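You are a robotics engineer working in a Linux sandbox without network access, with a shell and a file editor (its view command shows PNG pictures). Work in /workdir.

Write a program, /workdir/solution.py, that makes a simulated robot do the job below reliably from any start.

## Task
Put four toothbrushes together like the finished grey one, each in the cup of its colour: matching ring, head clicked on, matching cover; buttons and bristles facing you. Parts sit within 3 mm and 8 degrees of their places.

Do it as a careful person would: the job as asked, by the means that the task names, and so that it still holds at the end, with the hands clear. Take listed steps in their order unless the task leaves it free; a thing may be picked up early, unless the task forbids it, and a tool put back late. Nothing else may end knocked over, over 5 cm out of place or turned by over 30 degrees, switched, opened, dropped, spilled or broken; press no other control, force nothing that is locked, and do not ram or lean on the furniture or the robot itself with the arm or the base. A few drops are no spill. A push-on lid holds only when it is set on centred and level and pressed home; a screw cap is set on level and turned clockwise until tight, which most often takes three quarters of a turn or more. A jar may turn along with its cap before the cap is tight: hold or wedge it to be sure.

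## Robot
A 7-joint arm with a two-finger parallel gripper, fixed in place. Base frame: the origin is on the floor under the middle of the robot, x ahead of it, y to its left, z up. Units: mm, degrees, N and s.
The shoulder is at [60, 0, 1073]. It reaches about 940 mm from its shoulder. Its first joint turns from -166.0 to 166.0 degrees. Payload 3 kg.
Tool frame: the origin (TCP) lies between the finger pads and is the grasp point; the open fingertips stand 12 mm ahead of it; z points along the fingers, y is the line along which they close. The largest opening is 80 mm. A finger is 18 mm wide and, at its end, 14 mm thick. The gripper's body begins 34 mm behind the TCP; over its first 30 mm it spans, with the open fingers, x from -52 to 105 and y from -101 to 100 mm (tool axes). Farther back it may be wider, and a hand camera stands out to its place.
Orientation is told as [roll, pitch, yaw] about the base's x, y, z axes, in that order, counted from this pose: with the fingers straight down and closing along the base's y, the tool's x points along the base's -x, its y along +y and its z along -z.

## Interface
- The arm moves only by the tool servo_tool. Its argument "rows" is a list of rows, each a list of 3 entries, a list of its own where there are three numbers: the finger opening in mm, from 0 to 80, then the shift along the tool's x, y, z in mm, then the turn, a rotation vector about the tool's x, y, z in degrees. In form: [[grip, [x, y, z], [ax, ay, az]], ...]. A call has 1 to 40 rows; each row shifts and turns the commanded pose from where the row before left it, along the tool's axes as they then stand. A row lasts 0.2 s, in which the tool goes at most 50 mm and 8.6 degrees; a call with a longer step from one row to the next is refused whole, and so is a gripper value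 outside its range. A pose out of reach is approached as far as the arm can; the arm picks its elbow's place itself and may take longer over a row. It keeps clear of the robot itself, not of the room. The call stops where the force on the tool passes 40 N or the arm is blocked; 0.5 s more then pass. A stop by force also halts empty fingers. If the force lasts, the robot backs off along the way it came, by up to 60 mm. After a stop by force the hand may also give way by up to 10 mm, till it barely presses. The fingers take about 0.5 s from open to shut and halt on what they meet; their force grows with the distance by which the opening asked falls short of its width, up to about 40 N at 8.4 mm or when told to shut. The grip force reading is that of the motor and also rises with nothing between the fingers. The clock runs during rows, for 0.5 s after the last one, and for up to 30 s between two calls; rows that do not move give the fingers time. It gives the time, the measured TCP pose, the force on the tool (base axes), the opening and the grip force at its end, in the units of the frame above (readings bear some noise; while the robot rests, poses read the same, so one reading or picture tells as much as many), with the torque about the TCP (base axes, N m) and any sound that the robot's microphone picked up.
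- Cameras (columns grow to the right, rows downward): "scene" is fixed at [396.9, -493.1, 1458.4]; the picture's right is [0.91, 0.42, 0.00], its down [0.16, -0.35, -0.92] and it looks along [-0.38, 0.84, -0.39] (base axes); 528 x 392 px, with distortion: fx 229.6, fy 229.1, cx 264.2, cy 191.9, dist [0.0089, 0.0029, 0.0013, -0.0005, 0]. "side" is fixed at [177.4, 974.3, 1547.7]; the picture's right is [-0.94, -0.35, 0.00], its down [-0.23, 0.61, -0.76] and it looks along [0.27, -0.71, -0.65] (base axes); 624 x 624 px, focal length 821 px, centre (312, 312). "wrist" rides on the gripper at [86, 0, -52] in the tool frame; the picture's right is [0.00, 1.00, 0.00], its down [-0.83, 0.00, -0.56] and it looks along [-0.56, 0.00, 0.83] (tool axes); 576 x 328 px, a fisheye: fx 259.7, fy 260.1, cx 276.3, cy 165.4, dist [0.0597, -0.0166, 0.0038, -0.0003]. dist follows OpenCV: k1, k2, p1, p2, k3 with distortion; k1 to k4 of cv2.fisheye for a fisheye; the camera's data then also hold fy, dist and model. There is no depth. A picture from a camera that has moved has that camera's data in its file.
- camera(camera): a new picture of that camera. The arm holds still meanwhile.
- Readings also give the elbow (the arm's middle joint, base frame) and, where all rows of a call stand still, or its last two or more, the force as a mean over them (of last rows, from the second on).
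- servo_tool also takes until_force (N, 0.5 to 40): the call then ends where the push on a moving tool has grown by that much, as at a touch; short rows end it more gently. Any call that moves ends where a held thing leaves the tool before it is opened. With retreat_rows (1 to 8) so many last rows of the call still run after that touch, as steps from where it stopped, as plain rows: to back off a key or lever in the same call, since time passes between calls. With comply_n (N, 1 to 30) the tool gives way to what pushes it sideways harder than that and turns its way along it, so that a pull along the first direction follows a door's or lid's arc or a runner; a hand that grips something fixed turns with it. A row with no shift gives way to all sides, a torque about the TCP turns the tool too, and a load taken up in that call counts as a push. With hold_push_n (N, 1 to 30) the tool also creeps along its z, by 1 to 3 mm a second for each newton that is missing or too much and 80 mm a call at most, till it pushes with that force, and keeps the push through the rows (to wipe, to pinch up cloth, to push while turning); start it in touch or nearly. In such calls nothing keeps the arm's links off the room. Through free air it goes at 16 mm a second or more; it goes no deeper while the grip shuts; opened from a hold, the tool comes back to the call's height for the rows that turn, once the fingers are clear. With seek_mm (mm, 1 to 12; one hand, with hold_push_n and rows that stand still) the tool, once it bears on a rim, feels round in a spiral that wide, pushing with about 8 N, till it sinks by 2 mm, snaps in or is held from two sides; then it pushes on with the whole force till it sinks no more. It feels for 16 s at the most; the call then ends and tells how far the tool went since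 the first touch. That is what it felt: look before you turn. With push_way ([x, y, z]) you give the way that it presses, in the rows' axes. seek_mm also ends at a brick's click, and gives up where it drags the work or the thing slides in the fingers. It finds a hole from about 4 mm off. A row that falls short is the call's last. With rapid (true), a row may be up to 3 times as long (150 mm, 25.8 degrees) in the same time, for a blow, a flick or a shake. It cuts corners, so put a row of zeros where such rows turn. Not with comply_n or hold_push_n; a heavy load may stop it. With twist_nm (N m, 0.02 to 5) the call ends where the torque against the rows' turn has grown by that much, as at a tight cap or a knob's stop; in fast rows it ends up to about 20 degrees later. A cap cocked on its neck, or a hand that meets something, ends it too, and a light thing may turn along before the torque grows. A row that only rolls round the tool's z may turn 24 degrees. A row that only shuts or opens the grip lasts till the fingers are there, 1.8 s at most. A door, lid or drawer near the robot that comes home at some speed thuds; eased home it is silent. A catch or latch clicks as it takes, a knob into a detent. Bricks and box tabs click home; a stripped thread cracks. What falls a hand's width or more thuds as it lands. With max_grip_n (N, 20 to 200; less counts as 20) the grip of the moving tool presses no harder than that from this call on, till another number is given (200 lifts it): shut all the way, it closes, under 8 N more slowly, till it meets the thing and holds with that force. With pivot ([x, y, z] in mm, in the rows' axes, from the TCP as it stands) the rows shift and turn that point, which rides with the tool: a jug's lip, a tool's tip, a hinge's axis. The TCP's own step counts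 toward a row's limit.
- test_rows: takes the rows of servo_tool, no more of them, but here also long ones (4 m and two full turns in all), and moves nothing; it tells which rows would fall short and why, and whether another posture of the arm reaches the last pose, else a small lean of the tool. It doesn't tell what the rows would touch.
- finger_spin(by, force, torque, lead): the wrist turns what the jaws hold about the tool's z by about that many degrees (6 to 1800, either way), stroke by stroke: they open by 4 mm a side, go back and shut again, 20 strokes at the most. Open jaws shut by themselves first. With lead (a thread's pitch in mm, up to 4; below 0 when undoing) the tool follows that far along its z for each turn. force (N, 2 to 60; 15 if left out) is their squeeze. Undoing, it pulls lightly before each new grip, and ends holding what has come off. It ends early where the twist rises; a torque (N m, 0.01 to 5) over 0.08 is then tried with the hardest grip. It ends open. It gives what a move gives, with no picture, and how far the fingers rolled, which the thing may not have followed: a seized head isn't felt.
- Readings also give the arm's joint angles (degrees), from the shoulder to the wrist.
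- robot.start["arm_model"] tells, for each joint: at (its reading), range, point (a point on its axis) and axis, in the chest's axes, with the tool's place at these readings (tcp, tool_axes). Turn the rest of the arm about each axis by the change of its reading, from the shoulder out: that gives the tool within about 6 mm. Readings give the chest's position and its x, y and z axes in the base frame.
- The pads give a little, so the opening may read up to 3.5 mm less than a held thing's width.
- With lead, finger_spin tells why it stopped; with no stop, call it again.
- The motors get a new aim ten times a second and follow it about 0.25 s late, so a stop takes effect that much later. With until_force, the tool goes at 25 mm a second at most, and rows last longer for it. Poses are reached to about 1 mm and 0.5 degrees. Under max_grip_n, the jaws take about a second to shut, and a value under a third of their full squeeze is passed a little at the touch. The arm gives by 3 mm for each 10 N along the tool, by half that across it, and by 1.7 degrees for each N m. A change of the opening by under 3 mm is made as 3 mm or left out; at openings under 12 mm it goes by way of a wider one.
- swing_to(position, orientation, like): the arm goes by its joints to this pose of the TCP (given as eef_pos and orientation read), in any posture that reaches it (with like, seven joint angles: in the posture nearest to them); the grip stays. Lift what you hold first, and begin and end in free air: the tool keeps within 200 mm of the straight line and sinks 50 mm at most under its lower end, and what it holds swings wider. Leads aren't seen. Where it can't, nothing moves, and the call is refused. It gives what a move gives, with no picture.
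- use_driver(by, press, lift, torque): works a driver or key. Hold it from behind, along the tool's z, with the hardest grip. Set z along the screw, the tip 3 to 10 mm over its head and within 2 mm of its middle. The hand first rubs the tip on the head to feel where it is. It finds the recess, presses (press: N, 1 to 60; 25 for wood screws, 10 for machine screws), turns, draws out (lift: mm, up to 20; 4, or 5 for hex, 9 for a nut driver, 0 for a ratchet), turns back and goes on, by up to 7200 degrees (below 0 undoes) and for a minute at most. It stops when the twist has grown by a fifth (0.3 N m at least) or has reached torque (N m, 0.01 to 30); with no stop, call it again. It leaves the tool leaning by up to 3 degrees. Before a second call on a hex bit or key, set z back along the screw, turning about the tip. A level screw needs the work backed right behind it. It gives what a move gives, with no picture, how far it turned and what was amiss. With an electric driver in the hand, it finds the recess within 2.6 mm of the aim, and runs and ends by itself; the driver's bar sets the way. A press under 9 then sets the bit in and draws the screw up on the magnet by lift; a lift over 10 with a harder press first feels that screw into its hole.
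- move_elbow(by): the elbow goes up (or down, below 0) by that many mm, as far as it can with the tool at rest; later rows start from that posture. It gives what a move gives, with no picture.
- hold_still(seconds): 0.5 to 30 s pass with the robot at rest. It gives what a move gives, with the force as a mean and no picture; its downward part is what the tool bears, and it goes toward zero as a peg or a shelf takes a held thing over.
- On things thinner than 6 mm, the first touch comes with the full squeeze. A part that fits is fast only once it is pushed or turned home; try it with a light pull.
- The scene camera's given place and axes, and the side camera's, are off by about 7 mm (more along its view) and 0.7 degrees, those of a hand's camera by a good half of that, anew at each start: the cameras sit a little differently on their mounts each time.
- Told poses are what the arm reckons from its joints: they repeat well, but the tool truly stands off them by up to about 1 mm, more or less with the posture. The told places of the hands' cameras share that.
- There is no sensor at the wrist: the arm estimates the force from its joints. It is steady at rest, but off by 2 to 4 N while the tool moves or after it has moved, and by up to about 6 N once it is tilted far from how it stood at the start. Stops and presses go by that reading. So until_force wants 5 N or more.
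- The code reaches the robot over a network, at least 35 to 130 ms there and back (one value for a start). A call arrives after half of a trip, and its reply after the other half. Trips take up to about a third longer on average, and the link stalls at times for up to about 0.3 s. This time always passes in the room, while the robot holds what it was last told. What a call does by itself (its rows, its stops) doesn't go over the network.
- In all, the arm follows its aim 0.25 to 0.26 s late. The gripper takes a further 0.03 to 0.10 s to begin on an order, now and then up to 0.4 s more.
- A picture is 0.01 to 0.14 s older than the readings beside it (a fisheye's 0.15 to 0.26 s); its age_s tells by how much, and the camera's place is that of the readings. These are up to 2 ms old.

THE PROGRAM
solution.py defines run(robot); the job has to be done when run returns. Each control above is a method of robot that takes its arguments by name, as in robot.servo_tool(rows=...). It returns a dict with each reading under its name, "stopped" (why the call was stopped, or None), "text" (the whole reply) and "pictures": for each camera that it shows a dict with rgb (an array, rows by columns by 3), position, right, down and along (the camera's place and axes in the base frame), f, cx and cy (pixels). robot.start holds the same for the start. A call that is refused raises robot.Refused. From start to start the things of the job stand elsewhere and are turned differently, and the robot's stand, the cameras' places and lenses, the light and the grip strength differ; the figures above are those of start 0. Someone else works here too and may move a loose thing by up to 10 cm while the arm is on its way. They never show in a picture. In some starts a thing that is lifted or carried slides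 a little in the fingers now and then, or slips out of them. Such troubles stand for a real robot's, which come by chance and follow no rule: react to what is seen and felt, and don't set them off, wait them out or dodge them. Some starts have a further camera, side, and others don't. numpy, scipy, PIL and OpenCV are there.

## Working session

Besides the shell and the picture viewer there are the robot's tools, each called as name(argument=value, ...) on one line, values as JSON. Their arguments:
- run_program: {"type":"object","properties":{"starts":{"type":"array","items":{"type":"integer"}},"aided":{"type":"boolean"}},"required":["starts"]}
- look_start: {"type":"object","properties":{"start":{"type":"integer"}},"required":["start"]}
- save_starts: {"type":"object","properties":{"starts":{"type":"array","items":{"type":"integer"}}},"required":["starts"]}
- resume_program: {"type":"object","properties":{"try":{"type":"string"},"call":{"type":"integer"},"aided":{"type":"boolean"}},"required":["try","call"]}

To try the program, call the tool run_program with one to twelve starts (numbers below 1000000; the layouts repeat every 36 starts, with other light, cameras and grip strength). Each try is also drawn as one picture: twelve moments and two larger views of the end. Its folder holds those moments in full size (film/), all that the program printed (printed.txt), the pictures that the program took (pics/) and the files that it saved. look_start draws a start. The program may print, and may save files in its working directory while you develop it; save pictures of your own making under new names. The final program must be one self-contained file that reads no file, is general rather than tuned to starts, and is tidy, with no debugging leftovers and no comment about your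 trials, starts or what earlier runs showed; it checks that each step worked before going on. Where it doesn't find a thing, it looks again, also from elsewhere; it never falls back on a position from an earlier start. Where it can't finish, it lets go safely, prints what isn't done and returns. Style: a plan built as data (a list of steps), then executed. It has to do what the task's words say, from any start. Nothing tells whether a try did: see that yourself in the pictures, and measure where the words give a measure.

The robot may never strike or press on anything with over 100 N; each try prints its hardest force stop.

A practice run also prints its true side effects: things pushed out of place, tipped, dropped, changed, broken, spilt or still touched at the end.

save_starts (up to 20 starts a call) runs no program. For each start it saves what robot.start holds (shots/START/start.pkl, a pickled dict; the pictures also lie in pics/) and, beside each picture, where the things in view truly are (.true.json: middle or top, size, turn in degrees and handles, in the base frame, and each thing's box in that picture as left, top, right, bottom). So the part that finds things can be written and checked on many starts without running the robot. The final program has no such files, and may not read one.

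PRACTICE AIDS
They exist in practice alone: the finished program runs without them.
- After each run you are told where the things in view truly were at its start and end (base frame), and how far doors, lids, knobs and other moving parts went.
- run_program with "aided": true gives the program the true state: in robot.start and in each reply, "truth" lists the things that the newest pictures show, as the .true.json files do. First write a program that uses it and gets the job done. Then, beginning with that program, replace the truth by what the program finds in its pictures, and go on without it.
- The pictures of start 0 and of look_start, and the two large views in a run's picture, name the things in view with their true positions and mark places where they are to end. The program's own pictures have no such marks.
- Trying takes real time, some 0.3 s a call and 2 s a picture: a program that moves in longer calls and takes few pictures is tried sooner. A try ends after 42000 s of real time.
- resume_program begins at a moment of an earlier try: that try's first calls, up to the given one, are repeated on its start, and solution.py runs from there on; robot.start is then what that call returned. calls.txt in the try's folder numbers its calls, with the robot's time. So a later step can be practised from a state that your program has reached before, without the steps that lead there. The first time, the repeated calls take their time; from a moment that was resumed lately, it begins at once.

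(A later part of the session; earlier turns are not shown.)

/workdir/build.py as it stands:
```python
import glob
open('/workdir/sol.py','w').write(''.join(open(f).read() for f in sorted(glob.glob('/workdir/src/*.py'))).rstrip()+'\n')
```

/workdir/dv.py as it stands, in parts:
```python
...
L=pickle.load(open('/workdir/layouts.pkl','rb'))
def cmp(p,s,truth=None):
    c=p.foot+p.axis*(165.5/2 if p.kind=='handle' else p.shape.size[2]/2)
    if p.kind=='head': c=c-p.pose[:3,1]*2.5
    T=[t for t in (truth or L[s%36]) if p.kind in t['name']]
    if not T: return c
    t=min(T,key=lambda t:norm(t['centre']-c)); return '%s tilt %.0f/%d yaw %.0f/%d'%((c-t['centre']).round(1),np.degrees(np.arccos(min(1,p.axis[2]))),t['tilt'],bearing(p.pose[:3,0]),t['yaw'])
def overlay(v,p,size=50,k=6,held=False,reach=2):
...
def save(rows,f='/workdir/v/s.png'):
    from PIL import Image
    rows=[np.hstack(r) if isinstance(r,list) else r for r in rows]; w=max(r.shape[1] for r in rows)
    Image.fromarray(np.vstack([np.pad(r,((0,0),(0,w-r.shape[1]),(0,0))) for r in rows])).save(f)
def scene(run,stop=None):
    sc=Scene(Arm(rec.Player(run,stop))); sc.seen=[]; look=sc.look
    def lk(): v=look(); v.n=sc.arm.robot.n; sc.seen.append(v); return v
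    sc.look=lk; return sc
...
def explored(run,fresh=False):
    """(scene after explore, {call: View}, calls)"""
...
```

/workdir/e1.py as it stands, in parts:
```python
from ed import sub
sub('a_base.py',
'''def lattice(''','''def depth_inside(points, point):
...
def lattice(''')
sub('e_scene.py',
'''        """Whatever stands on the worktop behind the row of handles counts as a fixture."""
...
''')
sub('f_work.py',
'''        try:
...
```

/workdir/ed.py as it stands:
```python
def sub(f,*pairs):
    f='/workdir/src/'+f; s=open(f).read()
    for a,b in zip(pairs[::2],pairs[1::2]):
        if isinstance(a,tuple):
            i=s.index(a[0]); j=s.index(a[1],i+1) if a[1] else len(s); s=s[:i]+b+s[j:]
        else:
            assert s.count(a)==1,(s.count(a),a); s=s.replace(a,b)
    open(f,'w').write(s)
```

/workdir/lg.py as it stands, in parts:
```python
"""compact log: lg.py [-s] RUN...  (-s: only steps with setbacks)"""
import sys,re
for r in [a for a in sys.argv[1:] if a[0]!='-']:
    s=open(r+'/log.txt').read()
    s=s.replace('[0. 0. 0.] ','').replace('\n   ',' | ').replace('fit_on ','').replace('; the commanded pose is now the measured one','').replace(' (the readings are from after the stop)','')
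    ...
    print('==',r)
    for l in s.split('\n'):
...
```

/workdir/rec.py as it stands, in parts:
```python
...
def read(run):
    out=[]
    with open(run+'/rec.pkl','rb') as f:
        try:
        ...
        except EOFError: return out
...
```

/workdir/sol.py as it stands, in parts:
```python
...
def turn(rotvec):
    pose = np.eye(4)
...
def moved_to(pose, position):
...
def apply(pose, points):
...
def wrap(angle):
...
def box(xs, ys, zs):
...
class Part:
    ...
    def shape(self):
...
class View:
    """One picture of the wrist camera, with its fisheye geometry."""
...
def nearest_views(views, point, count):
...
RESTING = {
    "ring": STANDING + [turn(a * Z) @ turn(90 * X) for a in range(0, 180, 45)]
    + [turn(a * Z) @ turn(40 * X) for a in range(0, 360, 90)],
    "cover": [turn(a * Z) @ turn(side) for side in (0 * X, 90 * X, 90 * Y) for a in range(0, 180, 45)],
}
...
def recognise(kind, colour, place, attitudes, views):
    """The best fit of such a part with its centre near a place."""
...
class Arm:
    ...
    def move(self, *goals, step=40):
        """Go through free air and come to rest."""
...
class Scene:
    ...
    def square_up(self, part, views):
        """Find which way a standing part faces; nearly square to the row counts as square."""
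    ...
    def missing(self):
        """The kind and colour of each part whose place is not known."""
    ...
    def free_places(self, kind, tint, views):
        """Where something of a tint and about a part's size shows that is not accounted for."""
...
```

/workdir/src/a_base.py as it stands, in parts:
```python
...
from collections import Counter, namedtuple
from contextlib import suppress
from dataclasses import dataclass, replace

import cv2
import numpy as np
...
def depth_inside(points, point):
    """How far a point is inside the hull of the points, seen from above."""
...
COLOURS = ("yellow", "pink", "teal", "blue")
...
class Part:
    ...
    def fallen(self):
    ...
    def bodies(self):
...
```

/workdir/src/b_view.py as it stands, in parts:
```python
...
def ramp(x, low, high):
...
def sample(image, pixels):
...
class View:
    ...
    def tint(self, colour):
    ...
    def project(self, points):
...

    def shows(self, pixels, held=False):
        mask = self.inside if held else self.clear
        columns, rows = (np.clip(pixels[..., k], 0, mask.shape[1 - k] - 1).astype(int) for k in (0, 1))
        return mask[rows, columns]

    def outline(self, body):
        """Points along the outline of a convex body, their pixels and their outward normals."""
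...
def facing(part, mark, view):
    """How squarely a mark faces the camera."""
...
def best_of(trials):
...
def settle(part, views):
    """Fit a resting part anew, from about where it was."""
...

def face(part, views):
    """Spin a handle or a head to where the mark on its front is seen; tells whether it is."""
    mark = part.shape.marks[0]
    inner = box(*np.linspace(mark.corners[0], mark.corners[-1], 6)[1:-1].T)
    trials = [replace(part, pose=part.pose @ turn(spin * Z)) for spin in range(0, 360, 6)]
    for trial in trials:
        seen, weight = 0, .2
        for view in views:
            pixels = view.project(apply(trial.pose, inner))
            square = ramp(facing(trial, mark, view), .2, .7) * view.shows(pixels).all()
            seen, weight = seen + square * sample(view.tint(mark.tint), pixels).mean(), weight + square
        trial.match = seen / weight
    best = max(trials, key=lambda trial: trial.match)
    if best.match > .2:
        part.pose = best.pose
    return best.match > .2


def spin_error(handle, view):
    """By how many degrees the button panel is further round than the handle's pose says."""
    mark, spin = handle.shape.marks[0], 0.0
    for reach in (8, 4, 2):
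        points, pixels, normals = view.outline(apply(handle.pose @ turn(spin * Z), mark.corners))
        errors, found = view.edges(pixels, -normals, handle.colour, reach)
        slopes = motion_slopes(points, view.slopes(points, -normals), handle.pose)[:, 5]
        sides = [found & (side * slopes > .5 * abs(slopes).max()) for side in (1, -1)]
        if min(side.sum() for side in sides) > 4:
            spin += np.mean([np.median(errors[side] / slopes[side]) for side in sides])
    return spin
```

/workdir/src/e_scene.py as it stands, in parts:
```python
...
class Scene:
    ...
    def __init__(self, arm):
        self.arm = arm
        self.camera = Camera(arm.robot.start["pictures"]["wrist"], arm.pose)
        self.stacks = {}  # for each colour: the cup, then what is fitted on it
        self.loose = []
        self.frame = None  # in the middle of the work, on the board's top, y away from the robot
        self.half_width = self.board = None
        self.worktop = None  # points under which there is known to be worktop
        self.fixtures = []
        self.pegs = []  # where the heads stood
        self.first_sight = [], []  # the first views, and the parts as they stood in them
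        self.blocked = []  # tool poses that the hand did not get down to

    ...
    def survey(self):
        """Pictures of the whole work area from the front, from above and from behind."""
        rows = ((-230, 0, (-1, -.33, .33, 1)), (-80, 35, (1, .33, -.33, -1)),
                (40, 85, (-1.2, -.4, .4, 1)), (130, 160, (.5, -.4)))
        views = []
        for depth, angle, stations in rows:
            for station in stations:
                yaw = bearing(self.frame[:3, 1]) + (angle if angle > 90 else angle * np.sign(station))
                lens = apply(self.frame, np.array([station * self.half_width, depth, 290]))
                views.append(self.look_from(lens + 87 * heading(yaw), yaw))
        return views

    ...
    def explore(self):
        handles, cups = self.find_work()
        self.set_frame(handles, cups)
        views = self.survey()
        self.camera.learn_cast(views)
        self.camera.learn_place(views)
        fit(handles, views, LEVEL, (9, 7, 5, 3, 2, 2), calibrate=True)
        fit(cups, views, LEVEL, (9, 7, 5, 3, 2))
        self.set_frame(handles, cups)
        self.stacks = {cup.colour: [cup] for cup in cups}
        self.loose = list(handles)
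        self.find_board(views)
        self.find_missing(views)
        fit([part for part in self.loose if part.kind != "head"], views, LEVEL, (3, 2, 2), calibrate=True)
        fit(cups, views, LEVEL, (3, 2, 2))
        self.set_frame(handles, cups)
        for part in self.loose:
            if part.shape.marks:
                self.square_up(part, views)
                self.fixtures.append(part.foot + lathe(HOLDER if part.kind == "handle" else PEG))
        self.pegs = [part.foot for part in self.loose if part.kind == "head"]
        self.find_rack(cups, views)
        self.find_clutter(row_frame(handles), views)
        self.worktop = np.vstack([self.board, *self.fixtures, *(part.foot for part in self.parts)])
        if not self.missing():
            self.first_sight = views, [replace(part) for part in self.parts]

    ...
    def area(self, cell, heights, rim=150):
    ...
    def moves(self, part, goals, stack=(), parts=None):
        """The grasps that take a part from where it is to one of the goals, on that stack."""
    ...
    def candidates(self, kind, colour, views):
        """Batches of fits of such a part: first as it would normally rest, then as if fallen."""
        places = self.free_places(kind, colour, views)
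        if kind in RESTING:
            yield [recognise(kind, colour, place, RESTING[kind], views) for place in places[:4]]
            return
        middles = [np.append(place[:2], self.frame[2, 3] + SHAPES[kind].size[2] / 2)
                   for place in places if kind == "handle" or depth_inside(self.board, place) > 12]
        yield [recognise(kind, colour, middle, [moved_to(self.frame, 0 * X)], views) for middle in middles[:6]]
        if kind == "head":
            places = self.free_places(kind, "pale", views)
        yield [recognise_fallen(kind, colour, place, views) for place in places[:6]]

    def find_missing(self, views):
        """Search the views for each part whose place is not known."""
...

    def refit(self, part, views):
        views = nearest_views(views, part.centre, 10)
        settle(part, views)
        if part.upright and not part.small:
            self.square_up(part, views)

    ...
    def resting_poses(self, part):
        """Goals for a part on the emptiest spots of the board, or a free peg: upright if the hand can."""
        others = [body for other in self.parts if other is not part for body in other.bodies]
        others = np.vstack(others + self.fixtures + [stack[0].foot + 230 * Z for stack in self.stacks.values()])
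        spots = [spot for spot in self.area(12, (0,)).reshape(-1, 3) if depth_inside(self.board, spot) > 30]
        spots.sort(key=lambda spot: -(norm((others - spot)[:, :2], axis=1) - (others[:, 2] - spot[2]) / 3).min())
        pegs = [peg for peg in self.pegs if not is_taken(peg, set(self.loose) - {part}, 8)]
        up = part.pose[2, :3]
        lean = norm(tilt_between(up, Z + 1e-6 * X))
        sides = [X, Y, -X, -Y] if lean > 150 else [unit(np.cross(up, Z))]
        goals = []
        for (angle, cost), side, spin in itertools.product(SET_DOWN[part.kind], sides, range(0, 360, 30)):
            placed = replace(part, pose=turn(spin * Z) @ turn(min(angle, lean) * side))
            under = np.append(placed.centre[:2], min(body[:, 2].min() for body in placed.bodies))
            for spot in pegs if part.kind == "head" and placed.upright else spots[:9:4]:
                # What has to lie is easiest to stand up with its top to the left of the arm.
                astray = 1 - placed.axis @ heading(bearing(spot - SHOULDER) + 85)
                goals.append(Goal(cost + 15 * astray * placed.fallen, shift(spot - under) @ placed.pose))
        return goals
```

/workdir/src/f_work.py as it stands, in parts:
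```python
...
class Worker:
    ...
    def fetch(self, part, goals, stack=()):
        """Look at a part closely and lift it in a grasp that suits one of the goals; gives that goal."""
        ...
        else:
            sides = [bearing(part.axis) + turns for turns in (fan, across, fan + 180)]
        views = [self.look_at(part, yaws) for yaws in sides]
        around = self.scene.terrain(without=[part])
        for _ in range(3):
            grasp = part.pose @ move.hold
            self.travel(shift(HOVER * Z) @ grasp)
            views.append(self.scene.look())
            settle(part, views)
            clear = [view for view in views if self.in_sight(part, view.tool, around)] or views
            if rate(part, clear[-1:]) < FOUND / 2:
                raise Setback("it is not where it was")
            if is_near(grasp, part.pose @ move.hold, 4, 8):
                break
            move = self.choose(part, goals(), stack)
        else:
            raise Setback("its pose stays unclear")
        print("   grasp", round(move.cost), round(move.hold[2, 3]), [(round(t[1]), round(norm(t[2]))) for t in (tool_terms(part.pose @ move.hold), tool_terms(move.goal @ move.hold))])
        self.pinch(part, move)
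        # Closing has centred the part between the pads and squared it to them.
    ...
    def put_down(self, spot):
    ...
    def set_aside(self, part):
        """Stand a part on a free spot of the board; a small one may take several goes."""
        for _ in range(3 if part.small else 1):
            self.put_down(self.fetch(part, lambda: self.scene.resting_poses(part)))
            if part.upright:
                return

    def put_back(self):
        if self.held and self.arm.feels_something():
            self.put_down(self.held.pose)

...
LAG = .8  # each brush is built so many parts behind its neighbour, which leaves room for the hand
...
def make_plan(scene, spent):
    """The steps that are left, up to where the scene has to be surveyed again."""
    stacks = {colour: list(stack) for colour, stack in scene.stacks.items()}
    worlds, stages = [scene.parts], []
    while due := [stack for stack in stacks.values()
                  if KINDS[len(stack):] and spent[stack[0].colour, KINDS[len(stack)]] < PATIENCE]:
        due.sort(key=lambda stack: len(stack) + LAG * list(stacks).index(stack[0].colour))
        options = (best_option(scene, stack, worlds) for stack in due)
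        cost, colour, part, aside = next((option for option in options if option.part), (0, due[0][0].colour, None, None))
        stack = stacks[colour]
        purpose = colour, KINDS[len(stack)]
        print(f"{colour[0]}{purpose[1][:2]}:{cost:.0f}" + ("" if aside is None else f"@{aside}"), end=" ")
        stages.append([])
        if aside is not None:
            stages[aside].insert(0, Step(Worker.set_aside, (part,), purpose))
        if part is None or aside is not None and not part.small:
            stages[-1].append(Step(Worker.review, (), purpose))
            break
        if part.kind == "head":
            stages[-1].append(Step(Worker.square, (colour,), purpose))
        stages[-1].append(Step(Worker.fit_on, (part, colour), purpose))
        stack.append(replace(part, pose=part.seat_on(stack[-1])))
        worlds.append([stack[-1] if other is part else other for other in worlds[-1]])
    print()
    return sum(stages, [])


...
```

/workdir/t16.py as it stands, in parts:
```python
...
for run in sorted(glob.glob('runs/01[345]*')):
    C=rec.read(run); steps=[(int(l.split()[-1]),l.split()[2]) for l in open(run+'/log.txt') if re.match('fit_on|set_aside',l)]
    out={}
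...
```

```bash
cd /workdir && python - <<'E'
import ed
ed.sub('b_view.py',('def face(part, views):','def spin_error'),'''def mark_contrast(part, mark, view):
    """How much more of a mark's tint shows on it than on either side of it."""
    inner = box(*np.linspace(mark.corners[0], mark.corners[-1], 5)[1:-1].T)
    aside = (mark.corners[-1, 0] + 3.5) * X
    pixels = view.project(apply(part.pose, np.array([inner, inner + aside, inner - aside])))
    on, *beside = sample(view.tint(mark.tint), pixels).mean(1)
    return (on - max(beside)) * view.shows(pixels).all()


def face(part, views):
    """Spin a handle or a head to where its marks are seen, if they are."""
    trials = [replace(part, pose=part.pose @ turn(spin * Z)) for spin in range(0, 360, 6)]
    for trial in trials:
        trial.match = sum(ramp(facing(trial, mark, view), .2, .7) * mark_contrast(trial, mark, view)
                          for mark in part.shape.marks for view in views)
    face.dbg = [t.match for t in trials]
    if best_of(trials).match > .1 * len(views) ** .5:
        part.pose = best_of(trials).pose


''')
E
cat > t43.py <<'E'
from dv import *
import re
for r in sys.argv[1:]:
    sc,V,C=explored(r); views=sc.first_sight[0]; out=[]
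    def f(p,vs):
        q=replace(p,pose=moved_to(sc.frame,p.foot)); face(q,vs); m=np.array(face.dbg); a=wrap(np.arange(0,360,6))
        return '%d:%.1f/%.1f'%(a[m.argmax()],m[abs(a)<25].max(),m[abs(a)>40].max())
    for k in ('handle','head'):
        out+= [f(p,views) for p in sc.loose if p.kind==k]+['|']
    for n in re.findall(r'fit_on white head \w+ (\d+)',open(r+'/log.txt').read())[:4]:
        vs=[V[i] for i in sorted(V) if i>=int(n)+1][:2]
        p=min((p for p in sc.loose if p.kind=='head'),key=lambda p:norm((p.foot-vs[1].tool[:3,3])[:2]))
        p=replace(p,pose=moved_to(sc.frame,p.foot)); settle(p,vs); out.append(f(p,vs))
    print(r[5:],' '.join(out).replace('0.','.'))
E
sleep 400; python t43.py runs/02[234]* 
```

```text
022_start0 -6:.8/.0 0:1.5/.0 0:1.1/.0 6:1.4/.0 | 0:12.2/.0 0:8.6/.0 0:6.7/.0 0:6.0/.0 | 0:2.4/.0 0:2.8/.0 0:2.7/.0 0:2.6/.0
022_start1 -6:.8/.0 0:2.3/.0 6:1.4/.0 6:1.3/-.1 | 0:6.1/.1 0:7.5/-.0 0:5.1/.0 0:3.1/.0 | 0:2.7/.0 0:2.7/.0 0:2.7/.0 0:2.7/.0
022_start26 0:.9/.0 0:2.3/.0 0:1.6/.0 0:1.8/-.0 | 0:12.3/.1 0:1.4/.0 0:7.8/.0 0:6.1/.0 | 0:2.8/.0 0:2.7/.3 0:2.8/.0 0:2.7/.0
023_start10 -6:.6/.0 0:2.1/.1 0:1.4/.0 6:1.2/.0 | 0:1.7/-.1 0:6.7/.0 0:8.2/.0 0:4.8/.0 | 0:2.8/.0 0:2.8/.0 0:2.8/.0 0:2.8/.0
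023_start12 -6:.9/.0 0:2.1/.0 6:1.1/.0 6:1.2/-.1 | 0:7.8/-.1 0:5.5/.0 0:5.9/.1 0:3.1/.0 | 0:2.8/.0 0:2.8/.0 0:2.5/.0 0:2.8/.0
023_start14 0:.9/.0 0:2.4/.0 0:1.4/.0 6:1.5/.0 | 0:1.7/.0 0:8.1/.0 0:7.6/.0 0:4.6/.0 | 0:2.8/.0 0:2.8/.0 0:2.8/.0 0:2.8/.0
023_start15 0:1.8/.0 0:3.2/.0 6:1.6/.0 6:1.5/.0 | 0:8.6/-.1 0:6.1/.1 0:6.1/.0 0:3.5/.0 | 0:2.8/.0 0:2.8/.0 0:2.1/.0 0:2.8/.0
023_start16 0:1.2/.0 0:2.3/.0 6:1.4/.0 6:1.3/-.0 | 0:8.9/-.1 0:5.8/.0 0:7.4/.0 0:4.2/.0 | 0:2.8/.0 0:2.8/.0 0:2.8/.0 0:2.8/.0
023_start17 -6:1.3/.0 0:2.7/.0 6:1.3/.0 0:1.3/-.1 | 0:6.3/-.0 0:4.1/.0 0:5.1/.1 0:2.2/.0 | 0:2.8/.0 0:2.8/.0 0:2.8/.0 0:2.8/.0
023_start4 0:.6/.0 0:1.6/.0 0:1.2/.0 0:1.0/-.0 | 0:7.8/.0 0:11.1/-.0 0:8.8/.0 0:5.8/.0 | 0:2.8/.0 0:2.8/.0 0:2.8/.0 0:2.8/.0
023_start41 0:1.6/.0 0:2.7/.1 -6:1.0/.0 0:1.0/-.1 | 0:6.7/-.1 0:5.5/.0 0:5.4/.0 0:2.9/.0 | 0:2.8/.0 0:2.8/.0 0:2.8/.0 0:2.7/.0
023_start42 0:1.5/.0 0:2.6/.0 0:1.4/.0 0:1.5/.0 | 0:12.6/-.1 0:8.9/.0 0:1.0/.0 0:6.1/.0 | 0:2.9/.0 0:2.8/.0 0:2.8/.0 0:2.8/.0
023_start43 0:1.8/.0 0:3.1/.0 0:1.9/.0 0:1.7/.0 | 0:5.4/.0 0:8.8/-.1 0:6.7/.0 0:6.1/.0 | 0:2.7/.0 0:2.6/.0 0:2.6/.0 0:2.8/.0
023_start47 -6:1.1/.0 0:2.4/.0 6:1.4/.0 0:1.1/-.1 | -6:5.9/-.1 0:4.4/.0 -6:3.9/.3 0:2.2/.0 | 0:2.8/.0 0:2.8/.0 0:2.7/.0 0:2.8/.0
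023_start49 0:.8/.0 0:2.6/.0 6:2.1/.1 6:1.3/-.1 | 0:9.1/-.1 0:6.9/.0 0:7.9/.0 0:4.0/.0 | 0:2.8/.0 0:2.8/.0 0:2.8/.1 -96:.1/.2
024_start12 -6:1.0/.0 0:2.0/.0 6:1.2/.0 0:1.2/-.1 | 0:8.3/-.1 0:5.8/.1 0:5.2/.0 0:3.2/.0 | 0:2.8/.0 0:2.8/.0 0:2.8/.0 0:2.8/.0
024_start14 0:.8/.0 0:2.4/.0 0:1.4/.0 0:1.5/.0 | 0:8.2/.0 0:1.4/-.0 0:7.6/.0 0:4.9/.0 | 0:2.8/.0 0:2.8/.0 0:2.8/.0 0:2.8/.0
024_start15 0:1.9/.0 0:3.2/.0 6:1.7/.0 6:1.5/.0 | 0:8.7/-.2 0:6.7/.1 0:3.9/.0 0:5.7/.0 | 0:2.8/.0 0:2.8/.0 0:2.8/.0 0:2.8/.0
024_start18 -6:.8/.0 0:2.2/.0 0:1.4/.1 6:1.2/-.0 | 0:6.6/-.1 -6:4.8/.1 0:4.6/.0 0:2.9/.0 | 0:2.7/.0 0:2.8/.0 0:2.7/.0 0:2.7/.0
024_start20 0:1.1/.0 0:2.3/.0 6:1.3/.0 6:1.4/-.0 | -6:6.9/-.1 0:6.5/.1 0:5.6/.1 0:3.4/.0 | 0:2.8/.0 0:2.8/.0 0:2.8/.0 0:2.8/.0
024_start21 0:.0/.0 0:.0/.0 0:.0/.0 0:.0/.0 | 0:.0/.0 0:.0/.0 0:.0/.0 0:.0/.0 | 0:2.8/.0 0:2.8/.0 0:2.6/.0 0:2.8/.0
024_start47 -6:1.0/.0 0:2.4/.0 6:1.4/.0 0:1.1/-.2 | 0:6.0/-.1 0:4.5/.2 0:4.0/.0 0:2.7/.0 | 0:2.8/.0 0:1.7/.0 0:2.8/.0 0:2.8/.0
024_start49 -6:.7/.0 0:2.7/.0 0:2.0/.1 0:1.3/-.0 | 0:9.5/-.1 0:7.0/.0 0:7.3/.0 0:3.7/.0 | 0:2.8/.0 0:2.8/.0 0:2.8/.0 0:2.5/.0
```

```bash
cd /workdir && python - <<'E'
import ed
ed.sub('b_view.py','''    face.dbg = [t.match for t in trials]
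    if best_of(trials).match > .1 * len(views) ** .5:''','''    if best_of(trials).match > .35:''')
ed.sub('f_work.py','''            settle(part, views)
''','''            settle(part, views)
            if part.kind == "head" and part.upright:
                self.scene.square_up(part, views)
''')
E
python lg.py runs/024_start21 | cut -c1-200 | head -40; python - <<'E'
from dv import *
sc,V,C=explored('runs/024_start21'); print(sc.missing())
for p in sc.loose: print(p,round(p.match,2),cmp(p,21))
E
```

```text
== runs/024_start21
explore 0
bha:43 yha:26 bri:19 pha:26 yri:9 bhe:8 tha:26 pri:8 yhe:6 bco:10 tri:9 phe:6 yco:10 the:6 tco:6 pco:0 
blue handle blue 39 | grasp 43 134 [(0, 10), (0, 10)] | w 21.8 | short .9 | seen .57 [1. -1. -.1]
yellow handle yellow 57 | grasp 26 116 [(120, 40), (120, 40)] | w 24.1 | short 1.5 | seen .71 [-.3 -.3 0]
blue ring blue 75 | grasp 19 15 [(54, 10), (80, 10)] | w 18.0 | track .69 [-.7 -.4 0] | short 1.5 | seen .51 [.2 .1 0]
pink handle pink 92 | grasp 26 116 [(120, 40), (120, 40)] | w 24.1 | short 1.0 | seen .7 [-.3 -.3 .2]
yellow ring yellow 110 | grasp 9 14 [(150, 0), (90, 0)] | w 17.7 | track .75 [-.4 .1 0] | short .5 | seen .52 [.2 .2 1.2]
square blue 127 | track .74 [.3 -.2 0] | spin 1.2
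white head blue 129 | grasp 8 68 [(45, 0), (45, 0)] | w 12.0 | track .47 [.1 -.1 0] | short 7.1 | short 7.2 | push 20 snap | seen .44 [-.8 -.4 -.1]
teal handle teal 149 | grasp 26 116 [(120, 40), (120, 40)] | w 24.2 | short .0 | seen .7 [-.1 -.4 -.1]
pink ring pink 167 | grasp 8 14 [(60, 0), (90, 0)] | w 18.4 | track .75 [-.3 -.1 0] | short 1.3 | seen .53 [.2 .1 1.8]
square yellow 184 | track .83 [.2 -.1 0] | spin 1.4
white head yellow 186 | grasp 6 68 [(45, 0), (45, 0)] | w 12.0 | track .66 [.1 -.2 0] | short 6.9 | short 7.0 | push 20 snap | seen .44 [-.7 -.1 0]
blue cover blue 206 | grasp 10 23 [(15, 0), (-45, 0)] | w 20.6 | short .4 | seen .89 [.1 -.6 .8]
teal ring teal 223 | grasp 9 14 [(38, 0), (90, 0)] | w 18.3 | track .74 [-.2 .1 0] | short 1.3 | seen .5 [-.1 -.1 1.7]
square pink 240 | track .86 [.1 0 0] | spin 1.3
white head pink 242 | grasp 6 68 [(45, 0), (45, 0)] | w 12.0 | track .63 [.3 -.3 0] | short 7.3 | short 7.0 | push 20 snap | seen .52 [-.7 -.2 0]
yellow cover yellow 262 | grasp 10 23 [(58, 0), (135, 0)] | w 20.6 | short .4 | seen .89 [-.1 -.3 .4]
square teal 279 | track .81 [.2 0 0] | spin .3
white head teal 281 | grasp 6 68 [(45, 0), (45, 0)] | w 12.0 | track .51 [.1 -.1 0] | short 7.4 | short 7.3 | push 20 snap | seen .48 [-.4 -.6 -.2]
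teal cover teal 301 | grasp 5 16 [(72, 0), (45, 0)] | w 17.6 | short .8 | seen .96 [.1 0 -.5]
pco:26@0 
set_aside pink cover 347 | elbow 78 38 | grasp 8 16 [(106, 23), (90, 0)] | w 17.6 | hold .64 .34 [-.1 .2 -5.1] [0 -.1 0]
pink cover pink 370 | grasp 7 16 [(1, 0), (135, 0)] | w 20.6 | short .9 | seen .8 [0 -.7 2.9] [0 0 -2.]

[('cover', 'pink')]
yellow handle 0.79 [0.5 0.4 1.2] tilt 0/0 yaw -45/-45
pink handle 0.77 [0.9 0.1 0.6] tilt 0/0 yaw -45/-45
teal handle 0.71 [0.5 0.4 0.7] tilt 0/0 yaw -45/-45
blue handle 0.73 [-0.1 -0.1  1. ] tilt 0/0 yaw -45/-45
yellow cover 0.89 [ 0.2  0.8 -0.3] tilt 0/0 yaw 59/58
teal cover 0.96 [ 0.3  0.7 -0.4] tilt 0/0 yaw -18/-18
blue cover 0.84 [ 0.7  0.4 -0.2] tilt 0/0 yaw 15/-166
yellow ring 0.85 [ 0.2  0.5 -0.5] tilt 0/0 yaw 0/-15
pink ring 0.87 [ 0.7  0.4 -0.7] tilt 0/0 yaw -0/-166
teal ring 0.98 [0.7 1.2 0. ] tilt 0/0 yaw 8/-2
blue ring 0.96 [ 0.1  0.5 -0.1] tilt 0/0 yaw 94/-165
white head 0.62 [0.7 0.2 0.1] tilt 0/0 yaw -45/-45
white head 0.54 [ 0.1 -0.3  0.1] tilt 0/0 yaw -45/-45
white head 0.51 [0.6 0.4 0.1] tilt 0/0 yaw -45/-45
white head 0.37 [ 1.2 -0.2  0.1] tilt 0/0 yaw -45/-45
```

```bash
cd /workdir && cat > t44.py <<'E'
from dv import *
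sc,V,C=explored('runs/024_start21'); views=[V[i] for i in sorted(V) if i<40][-14:]
pl=sc.free_places('cover','pink',views); print(np.array(pl[:6]))
c=np.array([335,593,877.]); print(apply(inv(sc.frame),c),sc.half_width)
for q in pl[:2]:
    p=recognise('cover','pink',q,RESTING['cover'],views); print(p.match,p.centre,cmp(p,21))
p=recognise('cover','pink',c,RESTING['cover'],views); print(p.match,p.centre,cmp(p,21))
vs=nearest_views(views,c,12); ims=[overlay(v,p,50,4) for v in vs]
while len(ims)%4: ims.append(ims[0]*0)
save([ims[i:i+4] for i in range(0,len(ims),4)])
E
python t44.py
```

```text
[[617.52 452.78 883.1 ]
 [702.37 440.02 874.1 ]
 [755.38 395.46 868.1 ]
 [723.57 423.04 871.1 ]
 [734.18 412.43 871.1 ]
 [333.31 601.37 880.1 ]]
[-250.83   51.28    8.9 ] 206.94115064691945
0.429818378964489 [622.35 452.37 872.31] [312.4  53.4  -9.7] tilt 3/0 yaw 38/-18
0.3071535880349401 [707.77 432.98 863.79] [397.8  34.  -18.2] tilt 30/0 yaw 5/-18
0.694026101805579 [335.73 593.67 876.74] [ 0.7  0.7 -0.3] tilt 20/23 yaw 21/-163
```

View /workdir/v/s.png

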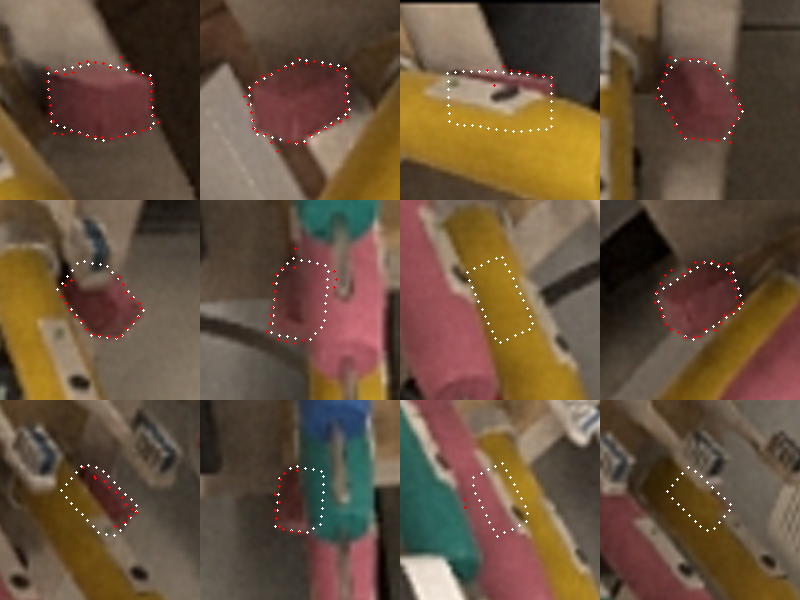

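```bash
cd /workdir && python - <<'E'
import ed
ed.sub('a_base.py','from contextlib import suppress\n','from contextlib import suppress\nfrom copy import copy\n')
ed.sub('b_view.py','''    def shows(self, pixels, held=False):''','''    def past(self, parts):
        """This view without the pixels that those parts may hide."""
        view, mask = copy(self), self.clear.astype(np.uint8)
        for part in parts:
            if self.shows(self.project(part.centre), held=True):
                cv2.fillPoly(mask, [self.outline(part.bodies[0])[1].astype(np.int32)], 0)
        view.clear = mask > 0
        return view

    def shows(self, pixels, held=False):''')
ed.sub('e_scene.py','''            yield [recognise(kind, colour, place, RESTING[kind], views) for place in places[:4]]
''','''            trials = []
            while places[len(trials):10] and not any(trial.match > .8 for trial in trials):
                trials.append(recognise(kind, colour, places[len(trials)], RESTING[kind], views))
            yield trials
''',
'''        """Batches of fits of such a part: first as it would normally rest, then as if fallen."""
''','''        """Batches of fits of such a part: first as it would normally rest, then as if fallen."""
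        views = self.unhidden(views, kind)
''',
'''    def refit(self, part, views):
        views = nearest_views(views, part.centre, 10)
''','''    def unhidden(self, views, kind):
        handles = [part for part in self.parts if part.kind == "handle" and kind in RESTING]
        return [view.past(handles) for view in views]

    def refit(self, part, views):
        views = nearest_views(self.unhidden(views, part.kind), part.centre, 10)
''')
E
cat > t45.py <<'E'
from dv import *
for r in sys.argv[1:]:
    sc,V,C=explored(r); views=[V[i] for i in sorted(V) if i<41][-14:]; s=int(r.split('start')[1]); out=[]
    sc.first_sight=[],[]; t0=time.time()
    sc.loose=[p for p in sc.loose if not p.small]
    sc.find_missing(views); t0=time.time()-t0
    S=[p for p in sc.loose if p.small]
    err=[min(norm(t['centre']-p.centre) for t in L[s%36] if p.kind in t['name']) for p in S]
    false=[(round(best_of(b).match,2),c[0]+k[0]) for k in ('cover','ring') for c in COLOURS for b in [[recognise(k,c,q,RESTING[k],sc.unhidden(views,k)) for q in sc.free_places(k,c,sc.unhidden(views,k))[:3]]] if b]
    print(r[5:],len(S),'min %.2f err %.1f t %d'%(min(p.match for p in S),max(err),t0),sorted(false)[-3:],flush=True)
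E
(OMP_NUM_THREADS=1 python t45.py runs/024_* runs/022_* > /tmp/a.log 2>&1 &) ; sleep 2; OMP_NUM_THREADS=1 timeout 570 python t45.py runs/023_start{10,16,17,4,41,42,43} | tail; cat /tmp/a.log
```

```text
023_start10 8 min 0.86 err 1.0 t 26 [(0.43, 'pc'), (0.52, 'pr'), (0.55, 'tr')]
023_start16 8 min 0.74 err 1.9 t 28 [(0.53, 'pr'), (0.54, 'pc'), (0.54, 'yr')]
023_start17 8 min 0.83 err 1.0 t 23 [(0.48, 'pc'), (0.55, 'tr'), (0.58, 'pr')]
023_start4 8 min 0.89 err 1.1 t 21 [(0.46, 'pc'), (0.54, 'pr'), (0.54, 'tr')]
023_start41 8 min 0.81 err 1.8 t 19 [(0.47, 'tc'), (0.5, 'tr'), (0.51, 'pr')]
023_start42 8 min 0.73 err 1.9 t 23 [(0.48, 'pc'), (0.49, 'tr'), (0.54, 'pr')]
023_start43 8 min 0.85 err 2.9 t 19 [(0.45, 'pc'), (0.46, 'tr'), (0.54, 'pr')]
024_start12 8 min 0.87 err 1.4 t 27 [(0.45, 'pc'), (0.54, 'pr'), (0.56, 'tr')]
024_start14 8 min 0.87 err 1.6 t 25 [(0.5, 'pc'), (0.51, 'tr'), (0.54, 'pr')]
024_start15 8 min 0.79 err 2.6 t 22 [(0.51, 'pr'), (0.53, 'pc'), (0.78, 'yc')]
024_start18 8 min 0.78 err 1.3 t 20 [(0.5, 'br'), (0.53, 'pr'), (0.55, 'tr')]
024_start20 8 min 0.78 err 1.6 t 21 [(0.49, 'tr'), (0.5, 'pc'), (0.54, 'pr')]
024_start21 8 min 0.78 err 1.4 t 22 [(0.43, 'pc'), (0.51, 'tr'), (0.52, 'pr')]
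024_start47 8 min 0.81 err 1.3 t 19 [(0.46, 'pc'), (0.51, 'tr'), (0.58, 'pr')]
```

```bash
cd /workdir && cat /tmp/a.log | tail -4; python - <<'E'
import ed
ed.sub('e_scene.py',
'''        """Pictures of the whole work area from the front, from above and from behind."""
''','''        """Pictures of the work area from the front, above and behind; each time from other places."""
''',
'''        views = []
        for depth, angle, stations in rows:''','''        views, aside = [], next(self.sidesteps)
        for depth, angle, stations in rows:''',
'np.array([station * self.half_width, depth, 290])','np.array([station * self.half_width + aside, depth, 290])',
'''        self.blocked = []  # tool''','''        self.sidesteps = itertools.cycle((0, -35, 35))
        self.blocked = []  # tool''',
'''        self.find_missing(views)
        fit([part for''','''        self.find_missing(views)
        if self.missing():
            views += self.survey()
            self.find_missing(views)
        fit([part for''',
('''        spots = [spot for spot in self.area(12''','''        pegs = ['''),
'''        room = {tuple(spot): (norm((others - spot)[:, :2], axis=1) - (others[:, 2] - spot[2]) / 3).min()
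                for spot in self.area(20, (0,)).reshape(-1, 3) if depth_inside(self.board, spot) > 25}
        spots = [np.array(spot) for k, spot in enumerate(sorted(room, key=room.get, reverse=True)[:6])
                 if k == 0 or room[spot] > 18]
''',
'spots[:9:4]','spots')
ed.sub('f_work.py',
('''        for _ in range(3 if part.small else 1):''','''    def put_back'''),
'''        goals = partial(self.scene.resting_poses, part)
        for _ in range(3 if part.small else 1):
            self.put_down(self.fetch(part, goals))
            if part.upright or all(move.goal[2, 2] < .5 for move in self.scene.moves(part, goals())[:1]):
                return

''',
'''        due.sort(key=lambda stack: len(stack) + LAG * list(stacks).index(stack[0].colour))
''','''        due.sort(key=urgency)
''',
'''    worlds, stages = [scene.parts], []
''','''    worlds, stages = [scene.parts], []

    def urgency(stack):
        """A cover that gives trouble waits until the board is emptier."""
        colour = stack[0].colour
        return len(stack) + LAG * list(stacks).index(colour) + spent[colour, "cover"] // 2 * (len(stack) == 4) * 2

''')
ed.sub('a_base.py','from dataclasses import dataclass, replace\n','from dataclasses import dataclass, replace\nfrom functools import partial\n')
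E
time python t40.py | tail -3; cat rec.py | head -70; ls *.py | tr '\n' ' '; grep -l resume.pkl *.py
```

```text
024_start20 8 min 0.78 err 1.6 t 21 [(0.49, 'tr'), (0.5, 'pc'), (0.54, 'pr')]
024_start21 8 min 0.78 err 1.4 t 22 [(0.43, 'pc'), (0.51, 'tr'), (0.52, 'pr')]
024_start47 8 min 0.81 err 1.3 t 19 [(0.46, 'pc'), (0.51, 'tr'), (0.58, 'pr')]
024_start49 8 min 0.85 err 1.7 t 17 [(0.49, 'pc'), (0.5, 'tr'), (0.51, 'pr')]
360 {(533.0, 470.0), (419.0, 524.0), (433.0, 510.0), (548.0, 456.0), (447.0, 525.0), (562.0, 471.0)}
Counter({'tilt': 33768, 'reach': 3753, ('room', False, False, True): 1071, ('room', True, False, True): 473, ('room', False, False, False): 130, ('room', True, False, False): 112, 'ok': 4, ('room', True, True, False): 1})
[(76, array([ 0.,  4., 16.]), [(90, 10), (150, 10)]), (77, array([ 0.,  5., 16.]), [(90, 15), (150, 15)]), (78, array([ 0.,  4., 16.]), [(90, 10), (90, 10)]), (78, array([ 0.,  4., 23.]), [(90, 10), (150, 10)])]
"""dev only: record a try's replies, or play them back offline"""
import pickle,cv2,numpy as np,copy
def pack(r):
    r=dict(r); r['pictures']={k:dict(v,rgb=cv2.imencode('.png',np.ascontiguousarray(v['rgb']))[1]) for k,v in r.get('pictures',{}).items() if k=='wrist'}; return r
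def unpack(r):
    for v in r['pictures'].values(): v['rgb']=cv2.imdecode(v['rgb'],1)
    return r
class Recorder:
    def __init__(s,robot):
        s.robot=robot; s.start=robot.start; s.Refused=robot.Refused; s.f=open('rec.pkl','wb'); s.n=0; s.put('start',{},robot.start)
    def put(s,name,kw,r): pickle.dump((name,kw,pack(r)),s.f); s.f.flush()
    def __getattr__(s,name):
        def call(**kw):
            r=getattr(s.robot,name)(**kw); s.n+=1; s.put(name,kw,r); s.last=r; return r
        return call
def read(run):
    out=[]
    with open(run+'/rec.pkl','rb') as f:
        try:
            while True: n,kw,r=pickle.load(f); out.append((n,kw,unpack(r)))
        except EOFError: return out
class End(BaseException): pass
class Player:
    class Refused(Exception): pass
    def __init__(s,run,stop=None): s.calls=read(run)[:stop]; s.start=s.calls[0][2]; s.n=0
    def __getattr__(s,name):
        if name.startswith('__'): raise AttributeError(name)
        def call(**kw):
            s.n+=1
            if s.n>=len(s.calls) or s.calls[s.n][0]!=name: raise End(f'call {s.n} {name}')
            s.last=s.calls[s.n][2]; return s.last
        return call
build.py cal0.py col.py crop.py devlib.py devsolution.py dv.py e1.py ed.py exp.py fing.py fit0.py lg.py orth.py pv.py rec.py sheet.py sol.py solution.py summ.py t1.py t10.py t11.py t12.py t13.py t14.py t15.py t16.py t17.py t18.py t19.py t2.py t20.py t21.py t22.py t23.py t24.py t25.py t26.py t27.py t3.py t30.py t31.py t32.py t33.py t34.py t35.py t4.py t40.py t41.py t42.py t43.py t44.py t45.py t5.py t6.py t7.py t8.py t9.py tl.py vis0.py devsolution.py
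solution.py
real	0m11.389s
user	0m10.817s
sys	0m0.214s
```

```bash
cd /workdir && python build.py
```

```text
(no output)
```

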